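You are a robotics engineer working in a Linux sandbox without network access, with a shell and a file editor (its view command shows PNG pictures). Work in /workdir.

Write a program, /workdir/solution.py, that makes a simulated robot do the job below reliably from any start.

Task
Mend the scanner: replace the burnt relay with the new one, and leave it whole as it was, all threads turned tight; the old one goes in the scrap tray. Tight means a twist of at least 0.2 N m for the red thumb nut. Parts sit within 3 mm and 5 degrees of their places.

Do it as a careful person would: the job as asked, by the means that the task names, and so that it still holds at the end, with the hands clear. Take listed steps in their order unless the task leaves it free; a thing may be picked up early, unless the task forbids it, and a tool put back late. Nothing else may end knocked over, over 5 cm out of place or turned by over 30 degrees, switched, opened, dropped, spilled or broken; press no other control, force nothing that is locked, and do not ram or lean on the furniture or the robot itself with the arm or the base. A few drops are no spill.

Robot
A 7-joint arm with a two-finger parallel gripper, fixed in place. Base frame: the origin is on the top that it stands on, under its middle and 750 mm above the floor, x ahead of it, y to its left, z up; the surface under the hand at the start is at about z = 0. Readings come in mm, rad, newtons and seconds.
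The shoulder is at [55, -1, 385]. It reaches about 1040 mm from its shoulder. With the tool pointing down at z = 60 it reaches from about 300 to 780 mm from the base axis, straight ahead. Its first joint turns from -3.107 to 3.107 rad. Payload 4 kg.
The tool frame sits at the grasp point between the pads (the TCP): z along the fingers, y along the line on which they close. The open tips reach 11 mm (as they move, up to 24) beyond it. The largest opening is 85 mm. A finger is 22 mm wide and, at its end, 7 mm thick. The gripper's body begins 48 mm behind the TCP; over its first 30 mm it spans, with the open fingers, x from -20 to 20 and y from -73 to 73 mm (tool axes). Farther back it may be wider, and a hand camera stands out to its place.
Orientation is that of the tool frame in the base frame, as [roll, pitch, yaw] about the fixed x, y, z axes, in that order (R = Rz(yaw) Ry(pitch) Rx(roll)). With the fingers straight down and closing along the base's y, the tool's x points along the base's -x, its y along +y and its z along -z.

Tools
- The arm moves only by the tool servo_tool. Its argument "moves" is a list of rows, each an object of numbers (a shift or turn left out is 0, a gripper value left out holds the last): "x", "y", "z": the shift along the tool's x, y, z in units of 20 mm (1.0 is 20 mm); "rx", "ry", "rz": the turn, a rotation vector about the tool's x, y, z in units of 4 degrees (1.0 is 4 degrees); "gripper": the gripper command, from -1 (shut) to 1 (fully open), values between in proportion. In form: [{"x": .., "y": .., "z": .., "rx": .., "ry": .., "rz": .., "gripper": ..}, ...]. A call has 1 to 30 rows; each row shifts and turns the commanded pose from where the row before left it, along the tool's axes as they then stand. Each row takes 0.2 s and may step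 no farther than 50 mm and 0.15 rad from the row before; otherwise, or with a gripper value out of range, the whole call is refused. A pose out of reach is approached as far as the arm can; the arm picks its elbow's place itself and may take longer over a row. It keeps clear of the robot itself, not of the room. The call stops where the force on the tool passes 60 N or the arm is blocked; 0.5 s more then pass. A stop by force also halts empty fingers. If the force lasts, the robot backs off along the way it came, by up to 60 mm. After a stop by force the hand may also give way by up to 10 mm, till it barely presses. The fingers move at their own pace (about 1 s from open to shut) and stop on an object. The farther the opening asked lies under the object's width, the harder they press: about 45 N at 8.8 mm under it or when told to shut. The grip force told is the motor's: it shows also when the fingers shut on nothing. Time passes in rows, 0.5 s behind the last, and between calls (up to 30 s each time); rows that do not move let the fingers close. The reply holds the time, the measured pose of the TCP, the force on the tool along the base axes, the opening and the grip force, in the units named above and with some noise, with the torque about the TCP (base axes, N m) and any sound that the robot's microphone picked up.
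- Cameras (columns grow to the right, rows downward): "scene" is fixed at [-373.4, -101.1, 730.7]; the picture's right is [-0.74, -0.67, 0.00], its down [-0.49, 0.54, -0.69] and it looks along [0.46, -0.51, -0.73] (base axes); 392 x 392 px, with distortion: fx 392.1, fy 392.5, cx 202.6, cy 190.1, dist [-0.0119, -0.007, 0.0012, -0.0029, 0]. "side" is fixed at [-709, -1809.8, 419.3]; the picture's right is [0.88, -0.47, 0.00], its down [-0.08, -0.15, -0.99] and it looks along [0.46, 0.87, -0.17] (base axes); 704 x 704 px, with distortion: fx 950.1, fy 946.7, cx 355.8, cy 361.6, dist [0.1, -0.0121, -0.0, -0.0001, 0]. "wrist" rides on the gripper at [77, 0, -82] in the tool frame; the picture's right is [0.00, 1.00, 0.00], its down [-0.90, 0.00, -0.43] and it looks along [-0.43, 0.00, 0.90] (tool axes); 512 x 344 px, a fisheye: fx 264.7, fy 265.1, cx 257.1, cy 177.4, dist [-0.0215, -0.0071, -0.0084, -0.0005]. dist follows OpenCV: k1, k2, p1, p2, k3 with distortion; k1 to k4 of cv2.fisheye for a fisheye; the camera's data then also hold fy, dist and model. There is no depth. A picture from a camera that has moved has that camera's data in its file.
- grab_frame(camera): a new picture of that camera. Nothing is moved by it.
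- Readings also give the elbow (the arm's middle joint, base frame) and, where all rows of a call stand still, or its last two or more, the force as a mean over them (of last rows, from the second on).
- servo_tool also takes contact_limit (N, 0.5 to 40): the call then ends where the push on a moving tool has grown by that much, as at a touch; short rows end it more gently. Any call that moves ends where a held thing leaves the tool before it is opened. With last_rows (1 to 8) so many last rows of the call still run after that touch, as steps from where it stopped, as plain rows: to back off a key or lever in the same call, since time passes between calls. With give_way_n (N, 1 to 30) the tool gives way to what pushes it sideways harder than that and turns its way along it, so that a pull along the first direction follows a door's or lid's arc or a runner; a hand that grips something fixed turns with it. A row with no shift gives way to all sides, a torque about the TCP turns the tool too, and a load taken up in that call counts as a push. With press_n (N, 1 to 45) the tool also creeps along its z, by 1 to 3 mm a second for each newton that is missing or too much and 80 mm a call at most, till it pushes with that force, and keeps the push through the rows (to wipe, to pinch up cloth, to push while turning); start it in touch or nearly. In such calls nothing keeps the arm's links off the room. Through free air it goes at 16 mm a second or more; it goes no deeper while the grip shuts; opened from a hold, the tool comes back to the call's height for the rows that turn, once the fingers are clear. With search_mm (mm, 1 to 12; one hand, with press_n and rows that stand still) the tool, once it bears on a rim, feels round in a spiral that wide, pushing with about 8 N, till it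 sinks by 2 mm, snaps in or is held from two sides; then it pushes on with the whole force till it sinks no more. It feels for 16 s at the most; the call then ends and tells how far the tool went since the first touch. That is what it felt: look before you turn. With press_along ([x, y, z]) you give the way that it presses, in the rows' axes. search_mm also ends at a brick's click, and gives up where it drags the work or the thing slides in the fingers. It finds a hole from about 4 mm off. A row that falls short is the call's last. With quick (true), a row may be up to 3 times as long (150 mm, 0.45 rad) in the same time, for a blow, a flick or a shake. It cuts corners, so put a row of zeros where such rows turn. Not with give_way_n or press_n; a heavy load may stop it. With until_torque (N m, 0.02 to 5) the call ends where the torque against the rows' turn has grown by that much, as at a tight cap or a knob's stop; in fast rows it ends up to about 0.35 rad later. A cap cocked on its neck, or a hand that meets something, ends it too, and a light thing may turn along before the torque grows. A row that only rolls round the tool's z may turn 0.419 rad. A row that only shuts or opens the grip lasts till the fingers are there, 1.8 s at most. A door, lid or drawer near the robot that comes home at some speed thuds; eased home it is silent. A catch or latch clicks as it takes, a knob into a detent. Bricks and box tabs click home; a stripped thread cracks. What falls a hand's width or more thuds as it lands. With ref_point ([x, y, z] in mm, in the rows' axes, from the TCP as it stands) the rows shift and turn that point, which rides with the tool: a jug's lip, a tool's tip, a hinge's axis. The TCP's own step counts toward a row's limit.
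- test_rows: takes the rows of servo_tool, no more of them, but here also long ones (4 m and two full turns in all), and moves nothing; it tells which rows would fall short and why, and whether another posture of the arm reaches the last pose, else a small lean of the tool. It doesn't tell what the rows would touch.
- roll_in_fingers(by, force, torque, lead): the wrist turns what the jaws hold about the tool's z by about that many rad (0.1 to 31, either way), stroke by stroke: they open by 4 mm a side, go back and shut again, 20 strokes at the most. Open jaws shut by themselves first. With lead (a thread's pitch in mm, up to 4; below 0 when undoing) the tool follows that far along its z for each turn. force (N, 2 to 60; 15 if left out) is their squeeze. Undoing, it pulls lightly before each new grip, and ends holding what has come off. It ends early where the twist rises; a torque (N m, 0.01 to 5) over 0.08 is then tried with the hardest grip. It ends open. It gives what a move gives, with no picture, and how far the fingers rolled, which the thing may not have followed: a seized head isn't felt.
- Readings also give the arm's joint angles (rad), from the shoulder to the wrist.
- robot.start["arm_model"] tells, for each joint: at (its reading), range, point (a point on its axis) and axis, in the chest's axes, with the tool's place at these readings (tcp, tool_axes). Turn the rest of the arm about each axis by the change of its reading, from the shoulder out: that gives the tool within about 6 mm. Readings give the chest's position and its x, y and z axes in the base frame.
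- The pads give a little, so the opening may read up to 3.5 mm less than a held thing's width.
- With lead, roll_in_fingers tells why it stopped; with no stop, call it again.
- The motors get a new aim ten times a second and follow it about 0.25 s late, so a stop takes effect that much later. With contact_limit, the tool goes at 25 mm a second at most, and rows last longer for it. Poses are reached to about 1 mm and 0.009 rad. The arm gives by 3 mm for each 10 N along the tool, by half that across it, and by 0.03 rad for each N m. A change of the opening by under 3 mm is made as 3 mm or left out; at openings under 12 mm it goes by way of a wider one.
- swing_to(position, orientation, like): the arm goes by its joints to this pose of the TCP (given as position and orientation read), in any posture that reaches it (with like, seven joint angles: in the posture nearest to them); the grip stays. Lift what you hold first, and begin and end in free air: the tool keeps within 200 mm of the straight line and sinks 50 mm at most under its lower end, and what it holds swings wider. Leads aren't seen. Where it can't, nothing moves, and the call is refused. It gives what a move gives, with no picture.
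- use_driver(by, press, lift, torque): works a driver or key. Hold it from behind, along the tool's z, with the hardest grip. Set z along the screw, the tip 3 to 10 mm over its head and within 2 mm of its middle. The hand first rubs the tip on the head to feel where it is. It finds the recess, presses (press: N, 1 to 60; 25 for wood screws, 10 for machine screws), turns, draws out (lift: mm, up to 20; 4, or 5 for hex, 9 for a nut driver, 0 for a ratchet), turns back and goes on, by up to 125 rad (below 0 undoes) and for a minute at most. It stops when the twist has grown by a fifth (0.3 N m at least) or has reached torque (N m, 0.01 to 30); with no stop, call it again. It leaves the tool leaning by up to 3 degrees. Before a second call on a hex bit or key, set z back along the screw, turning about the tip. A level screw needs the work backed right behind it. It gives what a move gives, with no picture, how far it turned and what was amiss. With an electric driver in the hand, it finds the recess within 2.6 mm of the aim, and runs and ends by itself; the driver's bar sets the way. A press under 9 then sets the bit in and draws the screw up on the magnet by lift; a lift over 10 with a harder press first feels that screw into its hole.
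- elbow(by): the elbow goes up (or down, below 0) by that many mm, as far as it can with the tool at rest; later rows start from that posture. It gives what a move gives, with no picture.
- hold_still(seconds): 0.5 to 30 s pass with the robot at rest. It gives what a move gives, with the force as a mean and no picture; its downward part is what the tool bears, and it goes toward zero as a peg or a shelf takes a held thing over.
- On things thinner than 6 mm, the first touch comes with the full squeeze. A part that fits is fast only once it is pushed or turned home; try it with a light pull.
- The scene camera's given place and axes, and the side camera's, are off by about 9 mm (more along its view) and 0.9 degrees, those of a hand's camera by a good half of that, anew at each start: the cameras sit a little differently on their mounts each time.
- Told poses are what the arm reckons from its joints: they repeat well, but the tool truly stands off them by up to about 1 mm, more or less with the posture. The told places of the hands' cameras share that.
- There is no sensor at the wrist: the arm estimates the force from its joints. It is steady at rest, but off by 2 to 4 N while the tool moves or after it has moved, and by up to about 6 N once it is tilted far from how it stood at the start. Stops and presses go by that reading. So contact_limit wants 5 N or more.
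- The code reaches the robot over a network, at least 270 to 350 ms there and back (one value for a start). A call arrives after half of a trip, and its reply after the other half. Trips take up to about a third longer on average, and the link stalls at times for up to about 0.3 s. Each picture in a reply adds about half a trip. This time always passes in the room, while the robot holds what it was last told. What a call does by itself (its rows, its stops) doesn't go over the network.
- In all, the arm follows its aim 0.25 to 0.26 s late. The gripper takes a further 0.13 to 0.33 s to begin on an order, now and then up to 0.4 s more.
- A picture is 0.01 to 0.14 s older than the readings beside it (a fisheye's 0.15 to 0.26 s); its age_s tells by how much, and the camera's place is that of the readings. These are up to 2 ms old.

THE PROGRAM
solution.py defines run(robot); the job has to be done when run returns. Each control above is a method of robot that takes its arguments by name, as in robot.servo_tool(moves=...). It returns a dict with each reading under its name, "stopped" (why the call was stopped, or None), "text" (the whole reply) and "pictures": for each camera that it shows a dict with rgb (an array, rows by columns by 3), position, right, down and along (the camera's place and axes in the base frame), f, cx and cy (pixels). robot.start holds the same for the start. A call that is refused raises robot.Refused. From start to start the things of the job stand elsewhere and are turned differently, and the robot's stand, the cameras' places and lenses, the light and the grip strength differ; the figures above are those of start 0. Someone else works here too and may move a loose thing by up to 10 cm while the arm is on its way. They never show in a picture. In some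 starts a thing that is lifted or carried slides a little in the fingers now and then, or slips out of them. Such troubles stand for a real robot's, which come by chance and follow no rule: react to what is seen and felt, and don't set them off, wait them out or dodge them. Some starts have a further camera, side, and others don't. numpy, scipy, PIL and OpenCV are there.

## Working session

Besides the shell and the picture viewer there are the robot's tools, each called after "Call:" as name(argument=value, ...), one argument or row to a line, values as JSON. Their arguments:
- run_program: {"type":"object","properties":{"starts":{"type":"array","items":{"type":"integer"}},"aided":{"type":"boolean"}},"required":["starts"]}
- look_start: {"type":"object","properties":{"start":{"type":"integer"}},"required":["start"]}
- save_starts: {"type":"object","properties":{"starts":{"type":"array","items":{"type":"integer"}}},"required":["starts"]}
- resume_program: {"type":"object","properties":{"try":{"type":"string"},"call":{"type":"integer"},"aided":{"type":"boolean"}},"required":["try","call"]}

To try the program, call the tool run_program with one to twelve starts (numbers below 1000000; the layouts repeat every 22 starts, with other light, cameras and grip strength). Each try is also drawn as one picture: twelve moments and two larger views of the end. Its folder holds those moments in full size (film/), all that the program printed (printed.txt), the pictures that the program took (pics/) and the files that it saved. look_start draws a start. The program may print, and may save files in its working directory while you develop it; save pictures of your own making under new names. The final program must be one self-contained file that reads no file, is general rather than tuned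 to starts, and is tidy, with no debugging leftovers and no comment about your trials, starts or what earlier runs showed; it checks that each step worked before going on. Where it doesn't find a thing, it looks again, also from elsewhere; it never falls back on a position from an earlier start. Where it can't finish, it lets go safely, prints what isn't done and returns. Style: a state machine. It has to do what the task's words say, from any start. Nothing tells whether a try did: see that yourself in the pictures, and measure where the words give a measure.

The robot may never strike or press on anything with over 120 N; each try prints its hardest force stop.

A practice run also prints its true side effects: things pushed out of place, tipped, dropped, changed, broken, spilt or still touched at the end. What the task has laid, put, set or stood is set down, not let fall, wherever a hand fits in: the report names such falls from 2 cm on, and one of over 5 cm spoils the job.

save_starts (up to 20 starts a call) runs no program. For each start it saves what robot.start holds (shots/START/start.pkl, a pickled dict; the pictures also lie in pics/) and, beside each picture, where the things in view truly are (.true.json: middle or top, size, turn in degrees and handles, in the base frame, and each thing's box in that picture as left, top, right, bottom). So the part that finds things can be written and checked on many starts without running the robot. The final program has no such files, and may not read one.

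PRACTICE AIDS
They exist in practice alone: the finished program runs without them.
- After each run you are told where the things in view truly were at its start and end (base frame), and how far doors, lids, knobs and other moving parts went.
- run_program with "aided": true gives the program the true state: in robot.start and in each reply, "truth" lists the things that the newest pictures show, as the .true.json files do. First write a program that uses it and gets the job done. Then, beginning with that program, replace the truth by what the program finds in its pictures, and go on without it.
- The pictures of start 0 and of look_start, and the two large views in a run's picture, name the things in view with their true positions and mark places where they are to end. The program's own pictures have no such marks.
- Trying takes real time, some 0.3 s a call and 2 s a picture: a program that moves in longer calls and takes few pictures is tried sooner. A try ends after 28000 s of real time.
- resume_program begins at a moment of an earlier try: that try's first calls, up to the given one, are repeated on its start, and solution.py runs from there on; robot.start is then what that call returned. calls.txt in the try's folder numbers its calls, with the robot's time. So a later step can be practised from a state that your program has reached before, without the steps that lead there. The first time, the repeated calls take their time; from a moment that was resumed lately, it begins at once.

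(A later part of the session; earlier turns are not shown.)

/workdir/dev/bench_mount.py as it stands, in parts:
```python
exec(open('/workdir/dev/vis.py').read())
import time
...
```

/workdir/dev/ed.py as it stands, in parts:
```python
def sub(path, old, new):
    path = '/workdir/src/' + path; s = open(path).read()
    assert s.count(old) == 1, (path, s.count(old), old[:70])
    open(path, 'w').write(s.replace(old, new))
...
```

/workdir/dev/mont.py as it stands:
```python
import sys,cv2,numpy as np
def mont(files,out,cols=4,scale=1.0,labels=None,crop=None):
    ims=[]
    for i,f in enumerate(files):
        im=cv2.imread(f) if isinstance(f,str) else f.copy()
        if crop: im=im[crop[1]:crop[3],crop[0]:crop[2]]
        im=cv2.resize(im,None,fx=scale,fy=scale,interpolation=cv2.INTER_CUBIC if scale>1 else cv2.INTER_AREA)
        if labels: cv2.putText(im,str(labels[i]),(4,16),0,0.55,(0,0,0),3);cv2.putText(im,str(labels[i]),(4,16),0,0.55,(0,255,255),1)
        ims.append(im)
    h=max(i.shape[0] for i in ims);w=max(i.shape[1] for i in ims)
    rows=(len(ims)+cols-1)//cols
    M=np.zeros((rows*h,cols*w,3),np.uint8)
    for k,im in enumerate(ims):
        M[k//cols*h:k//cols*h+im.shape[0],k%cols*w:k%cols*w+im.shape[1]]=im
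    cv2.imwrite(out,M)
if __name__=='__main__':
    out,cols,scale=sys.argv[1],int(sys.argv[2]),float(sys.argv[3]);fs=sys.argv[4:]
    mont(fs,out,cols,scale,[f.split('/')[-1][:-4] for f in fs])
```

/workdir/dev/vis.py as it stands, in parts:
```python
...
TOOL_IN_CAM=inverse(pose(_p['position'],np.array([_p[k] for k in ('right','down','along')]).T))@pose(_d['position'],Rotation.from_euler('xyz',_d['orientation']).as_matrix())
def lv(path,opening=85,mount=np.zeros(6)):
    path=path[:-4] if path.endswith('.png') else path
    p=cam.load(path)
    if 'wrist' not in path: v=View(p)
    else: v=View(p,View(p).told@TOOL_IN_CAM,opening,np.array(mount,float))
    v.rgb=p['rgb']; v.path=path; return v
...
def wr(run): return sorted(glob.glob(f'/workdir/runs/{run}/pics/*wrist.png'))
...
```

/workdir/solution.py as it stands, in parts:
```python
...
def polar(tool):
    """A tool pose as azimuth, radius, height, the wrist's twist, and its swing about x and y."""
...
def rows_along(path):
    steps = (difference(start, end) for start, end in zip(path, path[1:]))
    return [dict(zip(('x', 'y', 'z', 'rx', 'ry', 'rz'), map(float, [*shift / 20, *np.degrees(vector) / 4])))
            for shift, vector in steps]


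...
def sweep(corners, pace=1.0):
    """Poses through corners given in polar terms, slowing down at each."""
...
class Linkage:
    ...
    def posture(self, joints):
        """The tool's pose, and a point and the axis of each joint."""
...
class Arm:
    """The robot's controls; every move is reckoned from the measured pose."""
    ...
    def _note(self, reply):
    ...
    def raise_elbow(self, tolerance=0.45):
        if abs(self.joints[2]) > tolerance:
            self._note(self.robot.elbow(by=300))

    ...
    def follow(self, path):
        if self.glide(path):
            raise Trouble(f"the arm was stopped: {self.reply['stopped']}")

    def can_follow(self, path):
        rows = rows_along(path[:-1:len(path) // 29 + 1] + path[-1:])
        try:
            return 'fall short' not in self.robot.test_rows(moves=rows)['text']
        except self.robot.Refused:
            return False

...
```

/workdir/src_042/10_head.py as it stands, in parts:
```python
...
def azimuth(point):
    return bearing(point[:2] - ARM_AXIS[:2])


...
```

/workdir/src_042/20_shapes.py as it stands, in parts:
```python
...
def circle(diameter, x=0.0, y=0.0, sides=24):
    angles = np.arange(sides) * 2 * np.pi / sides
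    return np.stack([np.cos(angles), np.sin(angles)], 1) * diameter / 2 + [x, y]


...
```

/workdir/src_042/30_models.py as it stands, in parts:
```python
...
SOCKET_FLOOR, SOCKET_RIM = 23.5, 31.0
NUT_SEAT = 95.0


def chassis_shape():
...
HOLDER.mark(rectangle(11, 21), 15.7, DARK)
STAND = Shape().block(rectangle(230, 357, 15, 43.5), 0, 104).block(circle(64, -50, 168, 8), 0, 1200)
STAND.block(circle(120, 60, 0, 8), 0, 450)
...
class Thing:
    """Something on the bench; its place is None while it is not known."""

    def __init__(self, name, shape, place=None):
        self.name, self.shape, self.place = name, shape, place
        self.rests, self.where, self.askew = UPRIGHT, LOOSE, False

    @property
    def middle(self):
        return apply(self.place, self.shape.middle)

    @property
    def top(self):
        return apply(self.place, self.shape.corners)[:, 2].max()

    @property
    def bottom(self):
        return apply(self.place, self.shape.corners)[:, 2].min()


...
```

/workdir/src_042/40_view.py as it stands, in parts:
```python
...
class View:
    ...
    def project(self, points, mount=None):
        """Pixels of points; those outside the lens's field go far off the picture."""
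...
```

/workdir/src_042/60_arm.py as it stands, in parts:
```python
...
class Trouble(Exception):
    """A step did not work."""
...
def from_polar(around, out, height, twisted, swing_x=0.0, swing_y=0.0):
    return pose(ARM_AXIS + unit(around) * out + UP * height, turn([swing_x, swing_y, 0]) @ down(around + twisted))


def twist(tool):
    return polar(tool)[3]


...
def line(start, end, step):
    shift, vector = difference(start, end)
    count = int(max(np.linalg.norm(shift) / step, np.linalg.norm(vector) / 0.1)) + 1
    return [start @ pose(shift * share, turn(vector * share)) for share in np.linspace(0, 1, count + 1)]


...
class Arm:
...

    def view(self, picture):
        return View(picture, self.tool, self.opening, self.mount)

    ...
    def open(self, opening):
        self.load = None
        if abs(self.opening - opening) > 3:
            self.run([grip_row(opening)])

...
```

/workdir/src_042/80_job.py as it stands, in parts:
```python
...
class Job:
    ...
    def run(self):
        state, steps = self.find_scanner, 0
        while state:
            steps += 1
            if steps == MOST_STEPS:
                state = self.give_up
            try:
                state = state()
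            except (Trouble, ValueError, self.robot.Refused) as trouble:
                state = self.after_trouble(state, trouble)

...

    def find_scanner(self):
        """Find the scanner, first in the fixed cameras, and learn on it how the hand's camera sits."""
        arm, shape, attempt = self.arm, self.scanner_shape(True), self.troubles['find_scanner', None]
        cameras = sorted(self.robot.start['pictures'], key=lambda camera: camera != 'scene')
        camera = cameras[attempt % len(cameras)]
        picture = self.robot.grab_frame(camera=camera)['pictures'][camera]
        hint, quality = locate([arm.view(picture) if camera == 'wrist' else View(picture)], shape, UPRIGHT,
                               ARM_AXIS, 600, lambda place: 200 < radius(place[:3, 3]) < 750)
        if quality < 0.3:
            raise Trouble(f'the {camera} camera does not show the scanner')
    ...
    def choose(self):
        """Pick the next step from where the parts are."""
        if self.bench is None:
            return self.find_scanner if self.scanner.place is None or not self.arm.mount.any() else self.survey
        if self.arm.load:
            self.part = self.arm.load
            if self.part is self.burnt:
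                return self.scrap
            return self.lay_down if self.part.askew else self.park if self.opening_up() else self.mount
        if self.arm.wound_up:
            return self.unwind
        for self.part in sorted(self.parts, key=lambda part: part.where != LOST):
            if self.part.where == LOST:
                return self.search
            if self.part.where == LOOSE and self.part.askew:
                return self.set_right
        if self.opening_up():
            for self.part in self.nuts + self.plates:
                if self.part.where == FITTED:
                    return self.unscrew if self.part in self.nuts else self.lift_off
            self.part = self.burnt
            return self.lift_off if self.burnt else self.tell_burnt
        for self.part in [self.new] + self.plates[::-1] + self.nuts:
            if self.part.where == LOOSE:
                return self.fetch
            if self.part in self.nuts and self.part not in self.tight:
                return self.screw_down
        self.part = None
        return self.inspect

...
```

View /workdir/runs/042_start221/film.png

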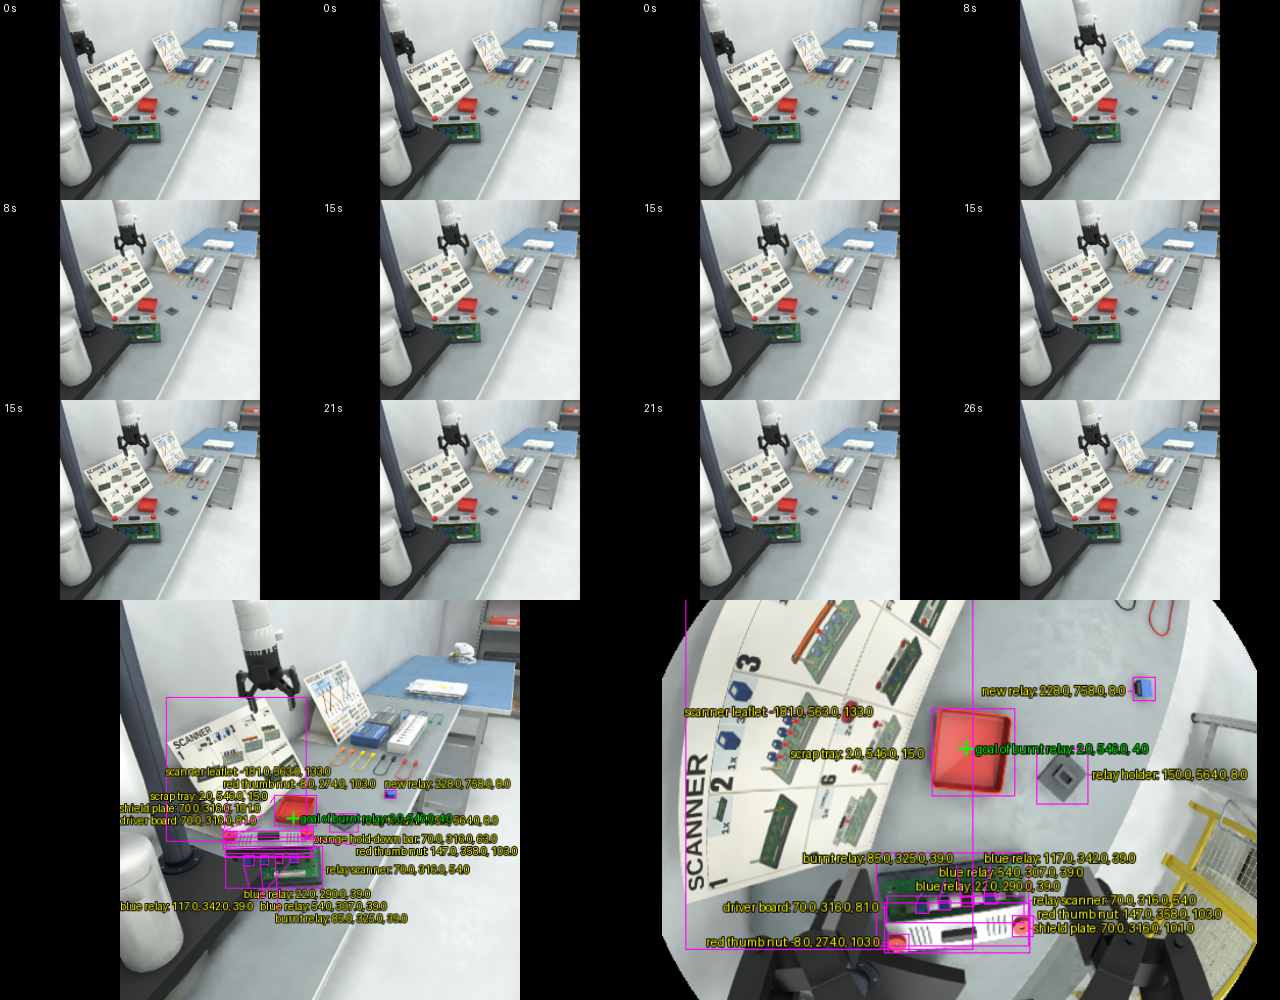

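```bash
cd /workdir && cat > /tmp/v.py <<'E'
exec(open('/workdir/dev/vis.py').read())
ims=[]
for r in ('046_start221','046_start441'):
    v=lv(f'/workdir/runs/{r}/pics/011_side.png'); im=cv2.resize(v.rgb[:,:,::-1],None,fx=1.3,fy=1.3,interpolation=cv2.INTER_CUBIC)
    print(v.told[:3,3])
    for z in range(0,1300,100):
        u=v.project(np.array([[-50,168,z]],float))[0]*1.3; cv2.circle(im,tuple(u.astype(int)),2,(0,0,255),-1); cv2.putText(im,str(z),tuple((u+[4,0]).astype(int)),0,.35,(0,0,255))
    ims.append(im)
cv2.imwrite('/tmp/o.png',np.hstack(ims))
E
python3 /tmp/v.py
```

```text
[ 507.4 1266.   347.8]
[ 473.8 -246.9  526.7]
```

View /tmp/o.png

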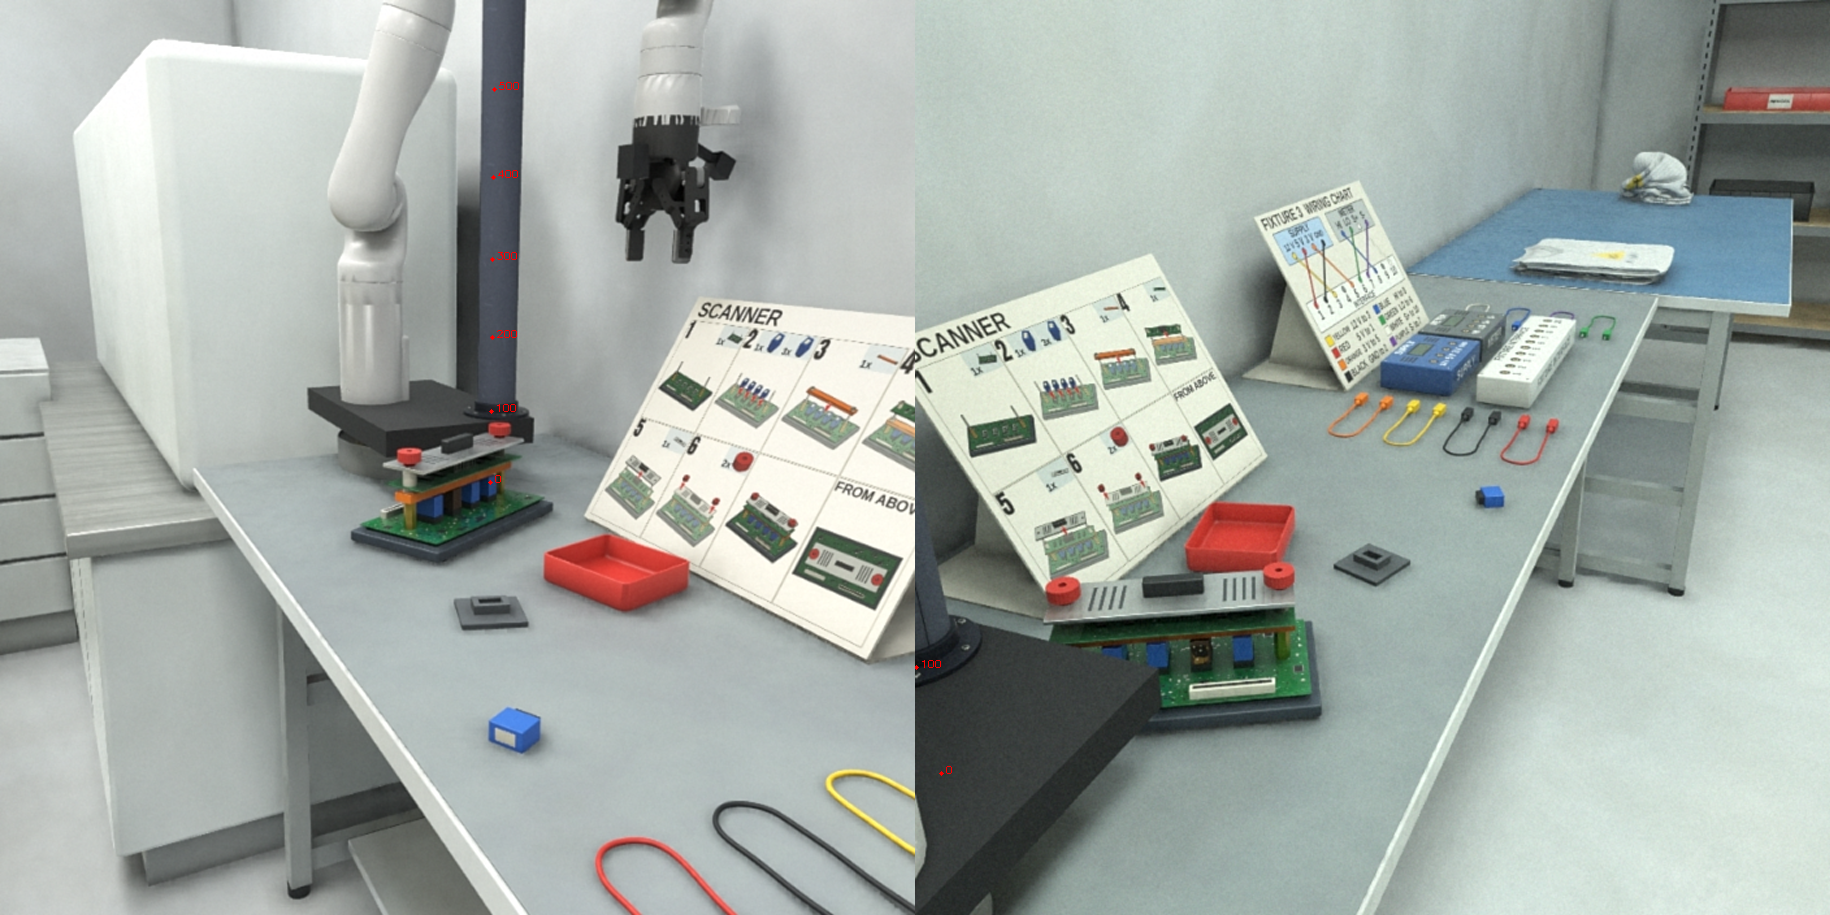

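```bash
cd /workdir && cat > dev/x_mast.py <<'E'

def run(robot):
    np.set_printoptions(precision=2, suppress=True, linewidth=200)
    arm = Arm(robot)
    def go(joints):
        target = arm.linkage.posture(np.array(joints, float))[0]
        angles = Rotation.from_matrix(target[:3, :3]).as_euler('xyz')
        try:
            arm._note(robot.swing_to(position=target[:3, 3].tolist(), orientation=angles.tolist(), like=list(map(float, joints))))
            print('ok', np.array(joints), arm.joints, arm.tool[:3, 3].round(), arm.reply['time'], arm.reply['stopped'])
            return True
        except robot.Refused as e:
            print('refused', np.array(joints), target[:3, 3].round(), e)
            return False
    q = arm.joints.copy()
    for goal, n in (([q[0], -0.4, q[2], 1.0, 0, 0.3, q[6]], 4), ([1.53, -0.4, 0, 1.0, 0, 0.3, 0], 2), ([1.53, 0.35, 0, 1.65, 0, 1.14, 0], 4)):
        start = arm.joints.copy()
        for share in np.linspace(0, 1, n + 1)[1:]:
            go(start + (np.array(goal) - start) * share)
        robot.grab_frame(camera='scene')
E
cat src/*.py dev/x_mast.py > solution.py
```

```text
(no output)
```

Call:
run_program(
  starts=[221,441],
)

```text
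start 221: the program ran to its end; ended at 25 s after 13 calls; force stops 0; side effects: pressed on the robot itself with the arm or base; picture: runs/047_start221/film.png
truly, at the start (base frame, mm): relay scanner middle [70.0, 316.0, 54.0], turned 29.0 degrees; orange hold-down bar middle [70.0, 316.0, 63.0], turned 29.0 degrees; driver board middle [70.0, 316.0, 81.0], turned 29.0 degrees; shield plate middle [70.0, 316.0, 101.0], turned 29.0 degrees; blue relay middle [22.0, 290.0, 39.0], turned 29.0 degrees; blue relay middle [54.0, 307.0, 39.0], turned 29.0 degrees; new relay middle [228.0, 758.0, 8.0], turned -151.0 degrees; blue relay middle [117.0, 342.0, 39.0], turned 29.0 degrees; red thumb nut middle [-8.0, 274.0, 103.0], turned 29.0 degrees; red thumb nut middle [147.0, 358.0, 103.0], turned 29.0 degrees; burnt relay middle [85.0, 325.0, 39.0], turned 29.0 degrees; scrap tray top [2.0, 546.0, 4.0], turned -75.0 degrees; scanner leaflet middle [-181.0, 563.0, 133.0], turned 90.0 degrees; scrap tray middle [2.0, 546.0, 15.0], turned -75.0 degrees
truly, at the end (base frame, mm): relay scanner middle [70.0, 316.0, 54.0], turned 29.0 degrees; orange hold-down bar middle [70.0, 316.0, 63.0], turned 29.0 degrees; driver board middle [70.0, 316.0, 81.0], turned 29.0 degrees; shield plate middle [70.0, 316.0, 101.0], turned 29.0 degrees; blue relay middle [22.0, 290.0, 39.0], turned 29.0 degrees; blue relay middle [54.0, 307.0, 39.0], turned 29.0 degrees; new relay middle [228.0, 758.0, 8.0], turned -151.0 degrees; blue relay middle [117.0, 342.0, 39.0], turned 29.0 degrees; red thumb nut middle [-8.0, 274.0, 103.0], turned 29.0 degrees; red thumb nut middle [147.0, 358.0, 103.0], turned 29.0 degrees; burnt relay middle [85.0, 325.0, 39.0], turned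 29.0 degrees; scrap tray top [2.0, 546.0, 4.0], turned -75.0 degrees; scrap tray middle [2.0, 546.0, 15.0], turned -75.0 degrees; relay holder middle [150.0, 564.0, 8.0], turned 72.0 degrees; scanner leaflet middle [-181.0, 563.0, 133.0], turned 90.0 degrees
refused [ 2.47  0.15  0.34  1.58 -0.09  0.87  1.05] [-253.  438.  490.] it found no way there; nothing moved
refused [ 2.47 -0.03  0.34  1.39 -0.06  0.68  1.05] [-255.  481.  736.] it found no way there; nothing moved
ok [ 2.47 -0.22  0.34  1.19 -0.03  0.49  1.05] [ 2.39  0.31  0.1   1.94 -0.11  0.77  1.6 ] [-230.  296.  281.] 3.5 the arm was blocked (forearm on the robot's body); the commanded pose is now the measured one
ok [ 2.47 -0.4   0.34  1.    0.    0.3   1.05] [ 2.39 -0.22 -0.41  2.15 -0.09  0.77  1.06] [-260.   91.  400.] 11.1 the arm was blocked (hand on something outside); the commanded pose is now the measured one
refused [ 1.96 -0.31 -0.21  1.57 -0.04  0.54  0.53] [-231.  374.  807.] it found no way there; nothing moved
ok [ 1.53 -0.4   0.    1.    0.    0.3   0.  ] [ 1.51 -0.4   0.    1.   -0.08  0.3   0.06] [  69.  256. 1224.] 16.6 None
ok [ 1.51 -0.21  0.    1.16 -0.06  0.51  0.04] [ 1.47 -0.21 -0.03  1.16 -0.1   0.51  0.07] [  78.  474. 1014.] 18.8 None
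ok [ 1.52 -0.03  0.    1.32 -0.04  0.72  0.03] [ 1.4  -0.02 -0.12  1.32 -0.04  0.72  0.03] [ 82. 570. 755.] 20.5 None
ok [ 1.52  0.16  0.    1.49 -0.02  0.93  0.01] [ 1.5   0.16 -0.02  1.49 -0.01  0.93  0.01] [ 80. 545. 513.] 22.2 None
ok [1.53 0.35 0.   1.65 0.   1.14 0.  ] [ 1.49  0.35 -0.05  1.65  0.02  1.14 -0.02] [ 76. 430. 339.] 24.0 None

start 441: the program ran to its end; ended at 18 s after 13 calls; force stops 1, the hardest at 110 N; side effects: pressed on the robot itself with the arm or base; picture: runs/047_start441/film.png
truly, at the start (base frame, mm): relay scanner middle [70.0, 316.0, 54.0], turned 29.0 degrees; orange hold-down bar middle [70.0, 316.0, 63.0], turned 29.0 degrees; driver board middle [70.0, 316.0, 81.0], turned 29.0 degrees; shield plate middle [70.0, 316.0, 101.0], turned 29.0 degrees; blue relay middle [22.0, 290.0, 39.0], turned 29.0 degrees; blue relay middle [54.0, 307.0, 39.0], turned 29.0 degrees; new relay middle [228.0, 759.0, 8.0], turned -151.0 degrees; blue relay middle [117.0, 342.0, 39.0], turned 29.0 degrees; red thumb nut middle [-8.0, 274.0, 103.0], turned 29.0 degrees; red thumb nut middle [147.0, 358.0, 103.0], turned 29.0 degrees; burnt relay middle [85.0, 325.0, 39.0], turned 29.0 degrees; scrap tray top [2.0, 546.0, 4.0], turned -75.0 degrees; scanner leaflet middle [-181.0, 563.0, 133.0], turned 90.0 degrees
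truly, at the end (base frame, mm): relay scanner middle [70.0, 316.0, 54.0], turned 29.0 degrees; orange hold-down bar middle [70.0, 316.0, 63.0], turned 29.0 degrees; driver board middle [70.0, 316.0, 81.0], turned 29.0 degrees; shield plate middle [70.0, 316.0, 101.0], turned 29.0 degrees; blue relay middle [22.0, 290.0, 39.0], turned 29.0 degrees; blue relay middle [54.0, 307.0, 39.0], turned 29.0 degrees; new relay middle [228.0, 759.0, 8.0], turned -151.0 degrees; blue relay middle [117.0, 342.0, 39.0], turned 29.0 degrees; red thumb nut middle [-8.0, 274.0, 103.0], turned 29.0 degrees; red thumb nut middle [147.0, 358.0, 103.0], turned 29.0 degrees; burnt relay middle [85.0, 325.0, 39.0], turned 29.0 degrees; scrap tray top [2.0, 546.0, 4.0], turned -75.0 degrees
refused [ 2.5   0.1   0.33  1.44 -0.07  1.05  0.98] [-257.  412.  552.] it found no way there; nothing moved
refused [ 2.5  -0.07  0.33  1.3  -0.04  0.8   0.98] [-256.  450.  773.] it found no way there; nothing moved
ok [ 2.5  -0.23  0.33  1.15 -0.02  0.55  0.98] [2.44 0.17 0.17 1.63 0.09 1.03 1.52] [-231.  373.  435.] 3.5 the force on the tool passed its limit at 110 N (the readings are from after the stop) (forearm on the robot's body); the commanded pose is now the measured one
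ok [ 2.5  -0.4   0.33  1.    0.    0.3   0.98] [ 2.17  0.17 -0.24  1.66  0.43  0.85  3.1 ] [-255.  419.  459.] 8.7 the arm was blocked (forearm on the robot's body); the commanded pose is now the measured one
refused [ 1.85 -0.11 -0.12  1.33  0.22  0.57  1.55] [-126.  516.  847.] it found no way there; nothing moved
ok [ 1.53 -0.4   0.    1.    0.    0.3   0.  ] [ 1.5   0.03 -0.96  1.8   0.15  0.9   3.1 ] [-257.  294.  449.] 15.2 the arm was blocked (forearm on the robot's body); the commanded pose is now the measured one
refused [ 1.51  0.11 -0.72  1.76  0.11  0.96  2.33] [-183.  359.  428.] it found no way there; nothing moved
refused [ 1.52  0.19 -0.48  1.73  0.07  1.02  1.55] [-100.  404.  399.] it found no way there; nothing moved
refused [ 1.52  0.27 -0.24  1.69  0.04  1.08  0.78] [-12. 428. 368.] it found no way there; nothing moved
refused [1.53 0.35 0.   1.65 0.   1.14 0.  ] [ 76. 431. 340.] it found no way there; nothing moved
```

```bash
cd /workdir && cat > dev/x_mast.py <<'E'

def run(robot):
    arm = Arm(robot); first = polar(arm.tool)
    def test(name, corners):
        path = sweep([first] + [np.array(c + [0, 0], float) for c in corners])
        rows = rows_along(path[:-1:len(path) // 29 + 1] + path[-1:])
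        try: print(name, len(rows), np.round(corners).astype(int).tolist(), robot.test_rows(moves=rows)['text'][:220].replace('\n', ' | '))
        except robot.Refused as e: print(name, 'refused', e)
    a, r, z, t = map(float, first[:4])
    for h in (450, 520):
      for az, out in ((150, 290), (158, 260)):
        test('half', [[az, out, h, 180 - az]])
        for inner in (50, 90):
            test('in', [[az, out, h, 180 - az], [az, inner, h + 20, 0]])
            test('all', [[az, out, h, 180 - az], [az, inner, h + 20, 0], [75, inner, h + 20, 0], [75, 430, 340, 0]])
E
cat src/*.py dev/x_mast.py > solution.py
```

```text
(no output)
```

Call:
run_program(
  starts=[221],
)

```text
start 221: the program ran to its end; ended at 8 s after 20 calls; force stops 0; side effects: none; picture: runs/048_start221/film.png
truly, at the start (base frame, mm): relay scanner middle [70.0, 316.0, 54.0], turned 29.0 degrees; orange hold-down bar middle [70.0, 316.0, 63.0], turned 29.0 degrees; driver board middle [70.0, 316.0, 81.0], turned 29.0 degrees; shield plate middle [70.0, 316.0, 101.0], turned 29.0 degrees; blue relay middle [22.0, 290.0, 39.0], turned 29.0 degrees; blue relay middle [54.0, 307.0, 39.0], turned 29.0 degrees; new relay middle [228.0, 758.0, 8.0], turned -151.0 degrees; blue relay middle [117.0, 342.0, 39.0], turned 29.0 degrees; red thumb nut middle [-8.0, 274.0, 103.0], turned 29.0 degrees; red thumb nut middle [147.0, 358.0, 103.0], turned 29.0 degrees; burnt relay middle [85.0, 325.0, 39.0], turned 29.0 degrees; scrap tray top [2.0, 546.0, 4.0], turned -75.0 degrees; scanner leaflet middle [-181.0, 563.0, 133.0], turned 90.0 degrees; scrap tray middle [2.0, 546.0, 15.0], turned -75.0 degrees
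truly, at the end (base frame, mm): relay scanner middle [70.0, 316.0, 54.0], turned 29.0 degrees; orange hold-down bar middle [70.0, 316.0, 63.0], turned 29.0 degrees; driver board middle [70.0, 316.0, 81.0], turned 29.0 degrees; shield plate middle [70.0, 316.0, 101.0], turned 29.0 degrees; blue relay middle [22.0, 290.0, 39.0], turned 29.0 degrees; blue relay middle [54.0, 307.0, 39.0], turned 29.0 degrees; new relay middle [228.0, 758.0, 8.0], turned -151.0 degrees; blue relay middle [117.0, 342.0, 39.0], turned 29.0 degrees; red thumb nut middle [-8.0, 274.0, 103.0], turned 29.0 degrees; red thumb nut middle [147.0, 358.0, 103.0], turned 29.0 degrees; burnt relay middle [85.0, 325.0, 39.0], turned 29.0 degrees; scrap tray top [2.0, 546.0, 4.0], turned -75.0 degrees; scanner leaflet middle [-181.0, 563.0, 133.0], turned 90.0 degrees; scrap tray middle [2.0, 546.0, 15.0], turned -75.0 degrees
sture of the arm reaches the last pose)
half 9 [[158, 260, 450, 22]] every row is in reach
in 16 [[158, 260, 450, 22], [158, 50, 470, 0]] every row is in reach
all 21 [[158, 260, 450, 22], [158, 50, 470, 0], [75, 50, 470, 0], [75, 430, 340, 0]] would fall short: row 20 (row 20: the arm would meet the robot's body; short by 44.0 mm and 0.0 rad; another posture of the arm reaches the last pose)
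in 15 [[158, 260, 450, 22], [158, 90, 470, 0]] every row is in reach
all 20 [[158, 260, 450, 22], [158, 90, 470, 0], [75, 90, 470, 0], [75, 430, 340, 0]] would fall short: row 10, 11, 12, 13, 14, 15, 16, 17, 18, 19, 20 (row 10: the arm would meet the robot's body; short by 10.0 mm and 0.122 rad; another posture of the arm reaches the last pose)
half 9 [[150, 290, 520, 30]] every row is in reach
in 17 [[150, 290, 520, 30], [150, 50, 540, 0]] would fall short: row 13, 14, 15, 16, 17 (row 13: the arm would meet the robot's body; short by 27.0 mm and 0.052 rad; another posture of the arm reaches the last pose)
all 21 [[150, 290, 520, 30], [150, 50, 540, 0], [75, 50, 540, 0], [75, 430, 340, 0]] would fall short: row 7, 8, 9, 10, 11, 12, 13, 14, 15, 16, 17, 18, 19, 20, 21 (row 7: the arm would meet the robot's body; short by 67.0 mm and 0.14 rad; another posture of the arm reaches the last pose)
in 16 [[150, 290, 520, 30], [150, 90, 540, 0]] would fall short: row 13, 14, 15, 16 (row 13: the arm would meet the robot's body; short by 30.0 mm and 0.07 rad; another posture of the arm reaches the last pose)
all 20 [[150, 290, 520, 30], [150, 90, 540, 0], [75, 90, 540, 0], [75, 430, 340, 0]] would fall short: row 7, 8, 9, 10, 11, 12, 13, 14, 15, 16, 17, 18, 19, 20 (row 7: the arm would meet the robot's body; short by 69.0 mm and 0.175 rad; another posture of the arm reaches the last pose)
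half 10 [[158, 260, 520, 22]] every row is in reach
in 17 [[158, 260, 520, 22], [158, 50, 540, 0]] every row is in reach
all 22 [[158, 260, 520, 22], [158, 50, 540, 0], [75, 50, 540, 0], [75, 430, 340, 0]] would fall short: row 21 (row 21: the arm would meet the robot's body; short by 41.0 mm and 0.0 rad; another posture of the arm reaches the last pose)
in 16 [[158, 260, 520, 22], [158, 90, 540, 0]] every row is in reach
all 21 [[158, 260, 520, 22], [158, 90, 540, 0], [75, 90, 540, 0], [75, 430, 340, 0]] would fall short: row 11, 12, 13, 14, 15, 16, 17, 18, 19, 20, 21 (row 11: the arm would meet the robot's body; short by 22.0 mm and 0.244 rad; another posture of the arm reaches the last pose)
```

```bash
cd /workdir && cat > dev/x_mast.py <<'E'

def run(robot):
    np.set_printoptions(precision=2, suppress=True, linewidth=200)
    arm = Arm(robot)
    for c in ([158, 260, 480, 20], [158, 50, 500, 0], [50, 50, 500, 0], [50, 260, 480, 0], [50, 430, 340, 0], [88, 560, 335, 0], [88, 330, 335, 0]):
        path = sweep([polar(arm.tool), np.array(c + [0, 0], float)], 0.6)
        ok = arm.can_follow(path); print(c, ok)
        if not ok: break
        arm.follow(path); print('  ', polar(arm.tool), arm.joints, arm.reply['elbow'], arm.reply['stopped'], arm.reply['wrist_force'])
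        if c[0] < 100 and c[1] > 100:
            arm.raise_elbow(); print('   e', arm.joints, arm.reply['elbow'], arm.reply['stopped'])
        robot.grab_frame(camera='side')
E
cat src/*.py dev/x_mast.py > solution.py
```

```text
(no output)
```

Call:
run_program(
  starts=[221,441],
)

```text
start 221: the program ran to its end; ended at 39 s after 23 calls; force stops 0; side effects: none; picture: runs/049_start221/film.png
truly, at the start (base frame, mm): relay scanner middle [70.0, 316.0, 54.0], turned 29.0 degrees; orange hold-down bar middle [70.0, 316.0, 63.0], turned 29.0 degrees; driver board middle [70.0, 316.0, 81.0], turned 29.0 degrees; shield plate middle [70.0, 316.0, 101.0], turned 29.0 degrees; blue relay middle [22.0, 290.0, 39.0], turned 29.0 degrees; blue relay middle [54.0, 307.0, 39.0], turned 29.0 degrees; new relay middle [228.0, 758.0, 8.0], turned -151.0 degrees; blue relay middle [117.0, 342.0, 39.0], turned 29.0 degrees; red thumb nut middle [-8.0, 274.0, 103.0], turned 29.0 degrees; red thumb nut middle [147.0, 358.0, 103.0], turned 29.0 degrees; burnt relay middle [85.0, 325.0, 39.0], turned 29.0 degrees; scrap tray top [2.0, 546.0, 4.0], turned -75.0 degrees; scanner leaflet middle [-181.0, 563.0, 133.0], turned 90.0 degrees; scrap tray middle [2.0, 546.0, 15.0], turned -75.0 degrees
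truly, at the end (base frame, mm): relay scanner middle [70.0, 316.0, 54.0], turned 29.0 degrees; orange hold-down bar middle [70.0, 316.0, 63.0], turned 29.0 degrees; driver board middle [70.0, 316.0, 81.0], turned 29.0 degrees; shield plate middle [70.0, 316.0, 101.0], turned 29.0 degrees; blue relay middle [22.0, 290.0, 39.0], turned 29.0 degrees; blue relay middle [54.0, 307.0, 39.0], turned 29.0 degrees; new relay middle [228.0, 758.0, 8.0], turned -151.0 degrees; blue relay middle [117.0, 342.0, 39.0], turned 29.0 degrees; red thumb nut middle [-8.0, 274.0, 103.0], turned 29.0 degrees; red thumb nut middle [147.0, 358.0, 103.0], turned 29.0 degrees; burnt relay middle [85.0, 325.0, 39.0], turned 29.0 degrees; scrap tray top [2.0, 546.0, 4.0], turned -75.0 degrees; scrap tray middle [2.0, 546.0, 15.0], turned -75.0 degrees; relay holder middle [150.0, 564.0, 8.0], turned 72.0 degrees; scanner leaflet middle [-181.0, 563.0, 133.0], turned 90.0 degrees
[158, 260, 480, 20] True
   [158.04 259.64 481.2   20.15  -0.     0.  ] [ 2.65 -0.13 -0.09  1.74 -0.01  1.53  0.38] [110.9, -21.1, 802.0] None [0.0, 1.3, -0.9]
[158, 50, 500, 0] True
   [158.3   50.04 499.5   -0.4   -0.     0.  ] [ 2.54 -0.64 -0.03  1.93 -0.02  1.85  0.19] [271.0, -139.0, 721.0] None [-1.8, 1.3, 0.2]
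[50, 50, 500, 0] True
   [ 49.6   49.37 500.8    0.36  -0.    -0.  ] [ 1.73 -0.68  0.13  1.93  0.09  1.89 -0.73] [106.2, -260.1, 713.0] None [-1.9, 2.1, -1.4]
[50, 260, 480, 0] True
   [ 50.   259.65 479.7    0.08   0.    -0.  ] [ 1.94 -0.25  0.81  1.76  0.18  1.55 -0.27] [102.1, -89.9, 793.9] None [-2.2, -1.1, -0.3]
   e [ 1.7  -0.2   0.66  1.76  0.12  1.54 -0.18] [77.2, -77.9, 798.0] None
[50, 430, 340, 0] True
   [ 50.03 430.31 339.    -0.3    0.     0.01] [ 1.4   0.41  0.76  1.67 -0.31  1.19  0.3 ] [96.1, 168.0, 769.1] None [-0.1, 0.7, -0.3]
   e [ 1.29  0.38  0.59  1.67 -0.23  1.17  0.23] [110.9, 151.0, 773.9] None
[88, 560, 335, 0] True
   [ 88.   560.04 334.6   -0.11  -0.    -0.01] [ 1.71  0.66  0.34  1.17 -0.2   1.35  0.14] [29.9, 259.0, 715.0] None [-0.2, 0.4, 0.8]
   e [ 1.71  0.66  0.34  1.17 -0.2   1.35  0.14] [29.9, 259.0, 715.0] None
[88, 330, 335, 0] True
   [ 87.95 329.51 334.4   -0.06   0.     0.  ] [ 1.55  0.13  0.02  1.96 -0.01  1.04  0.01] [66.9, 56.0, 802.0] None [-0.2, 1.5, -0.7]
   e [ 1.55  0.13  0.02  1.96 -0.01  1.04  0.01] [66.9, 56.0, 802.0] None

start 441: the program ran to its end; ended at 36 s after 23 calls; force stops 0; side effects: none; picture: runs/049_start441/film.png
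truly, at the start (base frame, mm): relay scanner middle [70.0, 316.0, 54.0], turned 29.0 degrees; orange hold-down bar middle [70.0, 316.0, 63.0], turned 29.0 degrees; driver board middle [70.0, 316.0, 81.0], turned 29.0 degrees; shield plate middle [70.0, 316.0, 101.0], turned 29.0 degrees; blue relay middle [22.0, 290.0, 39.0], turned 29.0 degrees; blue relay middle [54.0, 307.0, 39.0], turned 29.0 degrees; new relay middle [228.0, 759.0, 8.0], turned -151.0 degrees; blue relay middle [117.0, 342.0, 39.0], turned 29.0 degrees; red thumb nut middle [-8.0, 274.0, 103.0], turned 29.0 degrees; red thumb nut middle [147.0, 358.0, 103.0], turned 29.0 degrees; burnt relay middle [85.0, 325.0, 39.0], turned 29.0 degrees; scrap tray top [2.0, 546.0, 4.0], turned -75.0 degrees; scanner leaflet middle [-181.0, 563.0, 133.0], turned 90.0 degrees
truly, at the end (base frame, mm): relay scanner middle [70.0, 316.0, 54.0], turned 29.0 degrees; orange hold-down bar middle [70.0, 316.0, 63.0], turned 29.0 degrees; driver board middle [70.0, 316.0, 81.0], turned 29.0 degrees; shield plate middle [70.0, 316.0, 101.0], turned 29.0 degrees; blue relay middle [22.0, 290.0, 39.0], turned 29.0 degrees; blue relay middle [54.0, 307.0, 39.0], turned 29.0 degrees; new relay middle [228.0, 759.0, 8.0], turned -151.0 degrees; blue relay middle [117.0, 342.0, 39.0], turned 29.0 degrees; red thumb nut middle [-8.0, 274.0, 103.0], turned 29.0 degrees; red thumb nut middle [147.0, 358.0, 103.0], turned 29.0 degrees; burnt relay middle [85.0, 325.0, 39.0], turned 29.0 degrees; scrap tray top [2.0, 546.0, 4.0], turned -75.0 degrees; scrap tray middle [2.0, 546.0, 15.0], turned -75.0 degrees; relay holder middle [150.0, 564.0, 8.0], turned 72.0 degrees; scanner leaflet middle [-181.0, 563.0, 133.0],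 turned 90.0 degrees
[158, 260, 480, 20] True
   [158.04 260.4  480.    19.93   0.    -0.  ] [ 2.62 -0.13 -0.11  1.74 -0.01  1.53  0.37] [110.0, -22.1, 802.1] None [-0.1, -0.4, -0.5]
[158, 50, 500, 0] True
   [158.03  49.71 499.9   -0.01  -0.     0.01] [ 2.52 -0.65 -0.03  1.93 -0.02  1.85  0.21] [269.1, -144.0, 719.9] None [-0.7, 0.3, 0.3]
[50, 50, 500, 0] True
   [ 48.64  50.09 500.     1.43  -0.    -0.  ] [ 1.71 -0.68  0.13  1.93  0.09  1.89 -0.71] [102.1, -261.0, 712.2] None [-0.3, 1.0, -0.2]
[50, 260, 480, 0] True
   [ 49.89 260.32 480.4    0.3   -0.    -0.  ] [ 1.89 -0.23  0.79  1.76  0.17  1.55 -0.25] [96.1, -85.9, 795.0] None [0.3, 0.4, 0.5]
   e [ 1.58 -0.18  0.57  1.75  0.1   1.54 -0.14] [67.0, -72.1, 799.1] None
[50, 430, 340, 0] True
   [ 50.   430.28 339.6   -0.21  -0.     0.  ] [ 1.35  0.39  0.67  1.67 -0.27  1.18  0.26] [102.9, 159.0, 771.8] None [0.0, 0.8, 0.5]
   e [ 1.17  0.36  0.41  1.66 -0.16  1.15  0.15] [124.1, 136.0, 778.1] None
[88, 560, 335, 0] True
   [ 88.1  560.31 333.6    0.02  -0.01  -0.  ] [ 1.62  0.65  0.16  1.16 -0.1   1.34  0.07] [53.0, 256.9, 718.2] None [-0.2, 0.0, 0.0]
   e [ 1.62  0.65  0.16  1.16 -0.1   1.34  0.07] [53.0, 256.9, 718.2] None
[88, 330, 335, 0] True
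   [ 87.91 328.82 334.8    0.1    0.     0.  ] [ 1.54  0.13  0.01  1.96 -0.    1.04  0.01] [67.1, 56.1, 802.2] None [0.0, 1.6, -1.5]
   e [ 1.54  0.13  0.01  1.96 -0.    1.04  0.01] [67.1, 56.1, 802.2] None
```

```bash
cd /workdir && python3 - <<'E'
exec(open('dev/ed.py').read())
sub('30_models.py', "NUT_SEAT = 95.0\n", "NUT_SEAT = 95.0\nMAST = np.array([-50.0, 168.0])     # of the robot's own stand\n")
sub('30_models.py', "circle(64, -50, 168, 8)", "circle(64, *MAST, 8)")
sub('60_arm.py', '''    def view(self, picture):
''', '''    @property
    def behind_mast(self):
        """Whether the arm reaches out on the far side of the stand's mast."""
        return min(np.degrees(self.joints[0]), azimuth(self.tool[:3, 3]) + 10) > azimuth(MAST)

    def view(self, picture):
''')
sub('80_job.py', "state, steps = self.find_scanner, 0", "state, steps = self.choose, 0")
sub('80_job.py', '''    def find_scanner(self):
''', '''    def come_round_mast(self):
        """Draw the hand in over the shoulder, where it can pass the mast, and reach out on the other side."""
        arm, behind, before = self.arm, azimuth(MAST) + 35, azimuth(MAST) - 73
        for corner in ((behind, 260, 480, 20), (behind, 50, 500, 0), (before, 50, 500, 0), (before, 260, 480, 0),
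                       (before, 430, 340, 0)):
            arm.follow(line(arm.tool, from_polar(*corner), 25))
        arm.raise_elbow()
        if arm.behind_mast:
            raise Trouble('the arm is still behind the mast')
        return self.choose

    def find_scanner(self):
''')
sub('80_job.py', '''        if self.bench is None:
            return self.find_scanner''', '''        if self.bench is None:
            if self.arm.behind_mast:
                return self.come_round_mast
            return self.find_scanner''')
E
cat > /tmp/r.py <<'E'
exec(open('/workdir/dev/vis.py').read())
for p in wr('042_start223'):
    n=int(os.path.basename(p)[:3])
    if n>380 and n<500:
        v=lv(p); T=v.told@TOOL_IN_CAM; print(n,T[:3,3].round(),'tw%.0f'%twist(T))
E
python3 /tmp/r.py; grep -n "" runs/042_start223/calls.txt | sed -n 335,400p | cut -d: -f2 | tr '\n' ';'
```

```text
381 [ 518. -244.  122.] tw45
384 [ 473. -314.  121.] tw-45
387 [ 402. -268.  121.] tw-135
390 [ 512. -329.  335.] tw-30
392 [ 326. -195.  334.] tw-30
394 [ 206. -274.  121.] tw-135
396 [ 257. -342.  121.] tw-45
399 [ 325. -292.  121.] tw45
402 [ 276. -224.  122.] tw135
406 [ 275. -224.  121.] tw135
408 [ 326. -293.  122.] tw45
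411 [ 257. -343.  122.] tw-45
414 [ 207. -273.  121.] tw-135
417 [ 559. -256.  336.] tw-0
419 [ 354. -149.  334.] tw-0
422 [ 401. -272.  122.] tw-135
424 [ 472. -318.  122.] tw-45
427 [ 518. -247.  121.] tw45
430 [ 447. -201.  121.] tw135
432 [ 592. -173.  335.] tw30
434 [ 373. -101.  335.] tw30
437 [ 448. -198.  121.] tw135
439 [ 519. -245.  121.] tw45
442 [ 473. -315.  121.] tw-45
445 [ 402. -269.  122.] tw-135
447 [ 513. -329.  335.] tw-30
449 [ 327. -193.  335.] tw-30
452 [ 398. -275.  121.] tw-135
454 [ 469. -322.  121.] tw-45
457 [ 515. -252.  121.] tw45
460 [ 446. -204.  121.] tw135
463 [ 445. -205.  121.] tw135
465 [ 516. -252.  121.] tw45
468 [ 468. -322.  121.] tw-45
471 [ 399. -275.  120.] tw-135
475 [ 558. -254.  335.] tw-0
477 [ 354. -152.  334.] tw0
479 [ 352. -196.  122.] tw135
481 [ 416. -252.  122.] tw45
484 [ 360. -317.  121.] tw-45
487 [ 296. -261.  121.] tw-135
490 [ 592. -173.  336.] tw30
492 [ 374. -102.  335.] tw30
495 [ 353. -193.  120.] tw135
497 [ 416. -249.  122.] tw45
335 1067.8 s servo_tool;336 1068.1 s grab_frame;337 1072.1 s servo_tool;338 1074.0 s elbow;339 1074.3 s grab_frame;340 1078.2 s servo_tool;341 1080.0 s elbow;342 1080.3 s grab_frame;343 1116.3 s servo_tool;344 1116.7 s grab_frame;345 1119.3 s servo_tool;346 1119.6 s grab_frame;347 1129.6 s servo_tool;348 1129.9 s grab_frame;349 1133.7 s servo_tool;350 1134.0 s grab_frame;351 1138.1 s servo_tool;352 1140.0 s elbow;353 1140.3 s grab_frame;354 1144.2 s servo_tool;355 1147.0 s elbow;356 1147.4 s grab_frame;357 1179.5 s servo_tool;358 1181.0 s servo_tool;359 1181.3 s grab_frame;360 1185.2 s servo_tool;361 1185.5 s grab_frame;362 1189.5 s servo_tool;363 1191.8 s elbow;364 1192.2 s grab_frame;365 1196.0 s servo_tool;366 1197.4 s elbow;367 1197.7 s grab_frame;368 1234.7 s servo_tool;369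 1235.9 s servo_tool;370 1236.3 s grab_frame;371 1239.2 s servo_tool;372 1239.6 s grab_frame;373 1250.4 s servo_tool;374 1250.7 s grab_frame;375 1254.5 s servo_tool;376 1254.8 s grab_frame;377 1259.2 s servo_tool;378 1261.0 s elbow;379 1261.4 s grab_frame;380 1265.2 s servo_tool;381 1266.8 s elbow;382 1267.2 s grab_frame;383 1302.7 s servo_tool;384 1303.1 s grab_frame;385 1306.1 s servo_tool;386 1306.4 s grab_frame;387 1316.7 s servo_tool;388 1317.0 s grab_frame;389 1320.9 s servo_tool;390 1321.2 s grab_frame;391 1325.7 s servo_tool;392 1327.9 s elbow;393 1328.2 s grab_frame;394 1332.0 s servo_tool;395 1334.2 s elbow;396 1334.5 s grab_frame;397 1370.5 s servo_tool;398 1370.8 s grab_frame;399 1373.5 s servo_tool;400 1373.8 s grab_frame;
```

```bash
cd /workdir && sed -i 's/n>380 and n<500/n>205 and n<380/' /tmp/r.py && python3 /tmp/r.py | awk '{printf "%s; ", $0}'; echo;  sed -n 180,300p runs/042_start223/calls.txt | sed 's/servo_tool/S/; s/grab_frame/G/; s/ s / /' | tr '\n' ';'
```

```text
209 [ 338. -143.  171.] tw37; 212 [ 338. -142.  170.] tw36; 221 [ 404. -260.   75.] tw36; 226 [ 337. -142.  169.] tw36; 229 [ 338. -142.  149.] tw36; 236 [ 180. -252.   73.] tw34; 245 [ 338. -142.  170.] tw36; 247 [ 338. -142.  131.] tw36; 255 [395. -20.  71.] tw3; 260 [ 337. -142.  171.] tw36; 262 [ 338. -142.  170.] tw-54; 264 [ 338. -142.  170.] tw36; 268 [ 355. -139.  109.] tw34; 278 [338. -82. 170.] tw135; 280 [ 413. -119.  171.] tw45; 284 [ 376. -195.  171.] tw-45; 287 [ 302. -160.  169.] tw-135; 290 [ 297. -167.  150.] tw-136; 292 [ 361. -198.  150.] tw-45; 295 [ 399. -122.  151.] tw45; 298 [336. -89. 150.] tw135; 301 [ 559. -254.  335.] tw0; 303 [ 354. -149.  334.] tw-0; 305 [ 296. -167.  150.] tw-135; 308 [ 361. -199.  151.] tw-45; 311 [ 400. -123.  151.] tw45; 314 [336. -88.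 150.] tw135; 317 [ 594. -174.  335.] tw30; 319 [ 372. -103.  334.] tw31; 321 [ 351. -199.  105.] tw135; 323 [ 416. -255.  107.] tw45; 326 [ 359. -318.  107.] tw-45; 329 [ 296. -263.  106.] tw-135; 332 [ 512. -329.  335.] tw-30; 334 [ 326. -194.  334.] tw-30; 336 [ 398. -277.  121.] tw-135; 338 [ 468. -325.  121.] tw-45; 341 [ 515. -254.  122.] tw45; 344 [ 445. -207.  121.] tw135; 348 [ 444. -207.  120.] tw135; 350 [ 516. -254.  122.] tw45; 353 [ 468. -324.  121.] tw-45; 356 [ 398. -277.  121.] tw-135; 359 [ 559. -255.  336.] tw-0; 361 [ 353. -151.  334.] tw0; 363 [ 448. -199.  121.] tw135; 365 [ 517. -245.  121.] tw45; 368 [ 472. -317.  121.] tw-45; 371 [ 402. -270.  121.] tw-135; 375 [ 590. -173.  335.] tw30; 377 [ 374. -102.  336.] tw30; 379 [ 446. -196.  120.] tw135; 
180 513.4 S;181 514.4 S;182 515.4 S;183 516.6 S;184 518.2 S;185 520.0 S;186 523.9 S;187 524.2 G;188 527.5 S;189 528.9 S;190 530.3 S;191 533.4 S;192 533.7 G;193 535.3 S;194 536.7 S;195 537.0 G;196 540.1 S;197 541.1 S;198 542.7 S;199 545.3 S;200 549.3 S;201 549.6 G;202 552.8 S;203 554.2 S;204 555.7 S;205 557.4 S;206 558.9 S;207 560.7 S;208 563.4 swing_to;209 566.8 S;210 567.1 G;211 568.8 S;212 569.1 G;213 572.1 S;214 573.1 S;215 574.1 S;216 576.0 S;217 579.2 S;218 582.8 S;219 583.1 G;220 586.3 S;221 587.7 S;222 589.1 S;223 592.2 S;224 592.5 G;225 596.7 S;226 597.1 G;227 601.0 S;228 601.3 G;229 603.7 S;230 605.1 S;231 605.5 G;232 608.5 S;233 609.5 S;234 610.5 S;235 612.7 S;236 614.8 S;237 616.7 S;238 619.7 S;239 624.4 S;240 626.7 elbow;241 627.0 G;242 630.9 S;243 631.2 G;244 635.2 S;245 637.1 elbow;246 637.4 G;247 641.6 S;248 644.3 elbow;249 644.6 G;250 676.9 S;251 677.3 G;252 681.1 S;253 681.4 G;254 685.4 S;255 687.6 elbow;256 687.9 G;257 692.2 S;258 694.0 elbow;259 694.3 G;260 731.1 S;261 731.4 G;262 734.4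 S;263 734.7 G;264 744.5 S;265 744.9 G;266 749.1 S;267 750.5 elbow;268 750.8 G;269 755.2 S;270 757.4 elbow;271 757.8 G;272 761.6 S;273 763.4 elbow;274 763.7 G;275 799.5 S;276 799.8 G;277 802.8 S;278 803.1 G;279 811.5 S;280 811.8 G;281 816.0 S;282 816.3 G;283 820.3 S;284 822.0 elbow;285 822.3 G;286 826.5 S;287 828.5 elbow;288 828.9 G;289 865.2 S;290 865.6 G;291 868.7 S;292 869.0 G;293 877.9 S;294 878.2 G;295 882.0 S;296 882.3 G;297 886.3 S;298 888.0 elbow;299 888.3 G;300 892.5 S;
```

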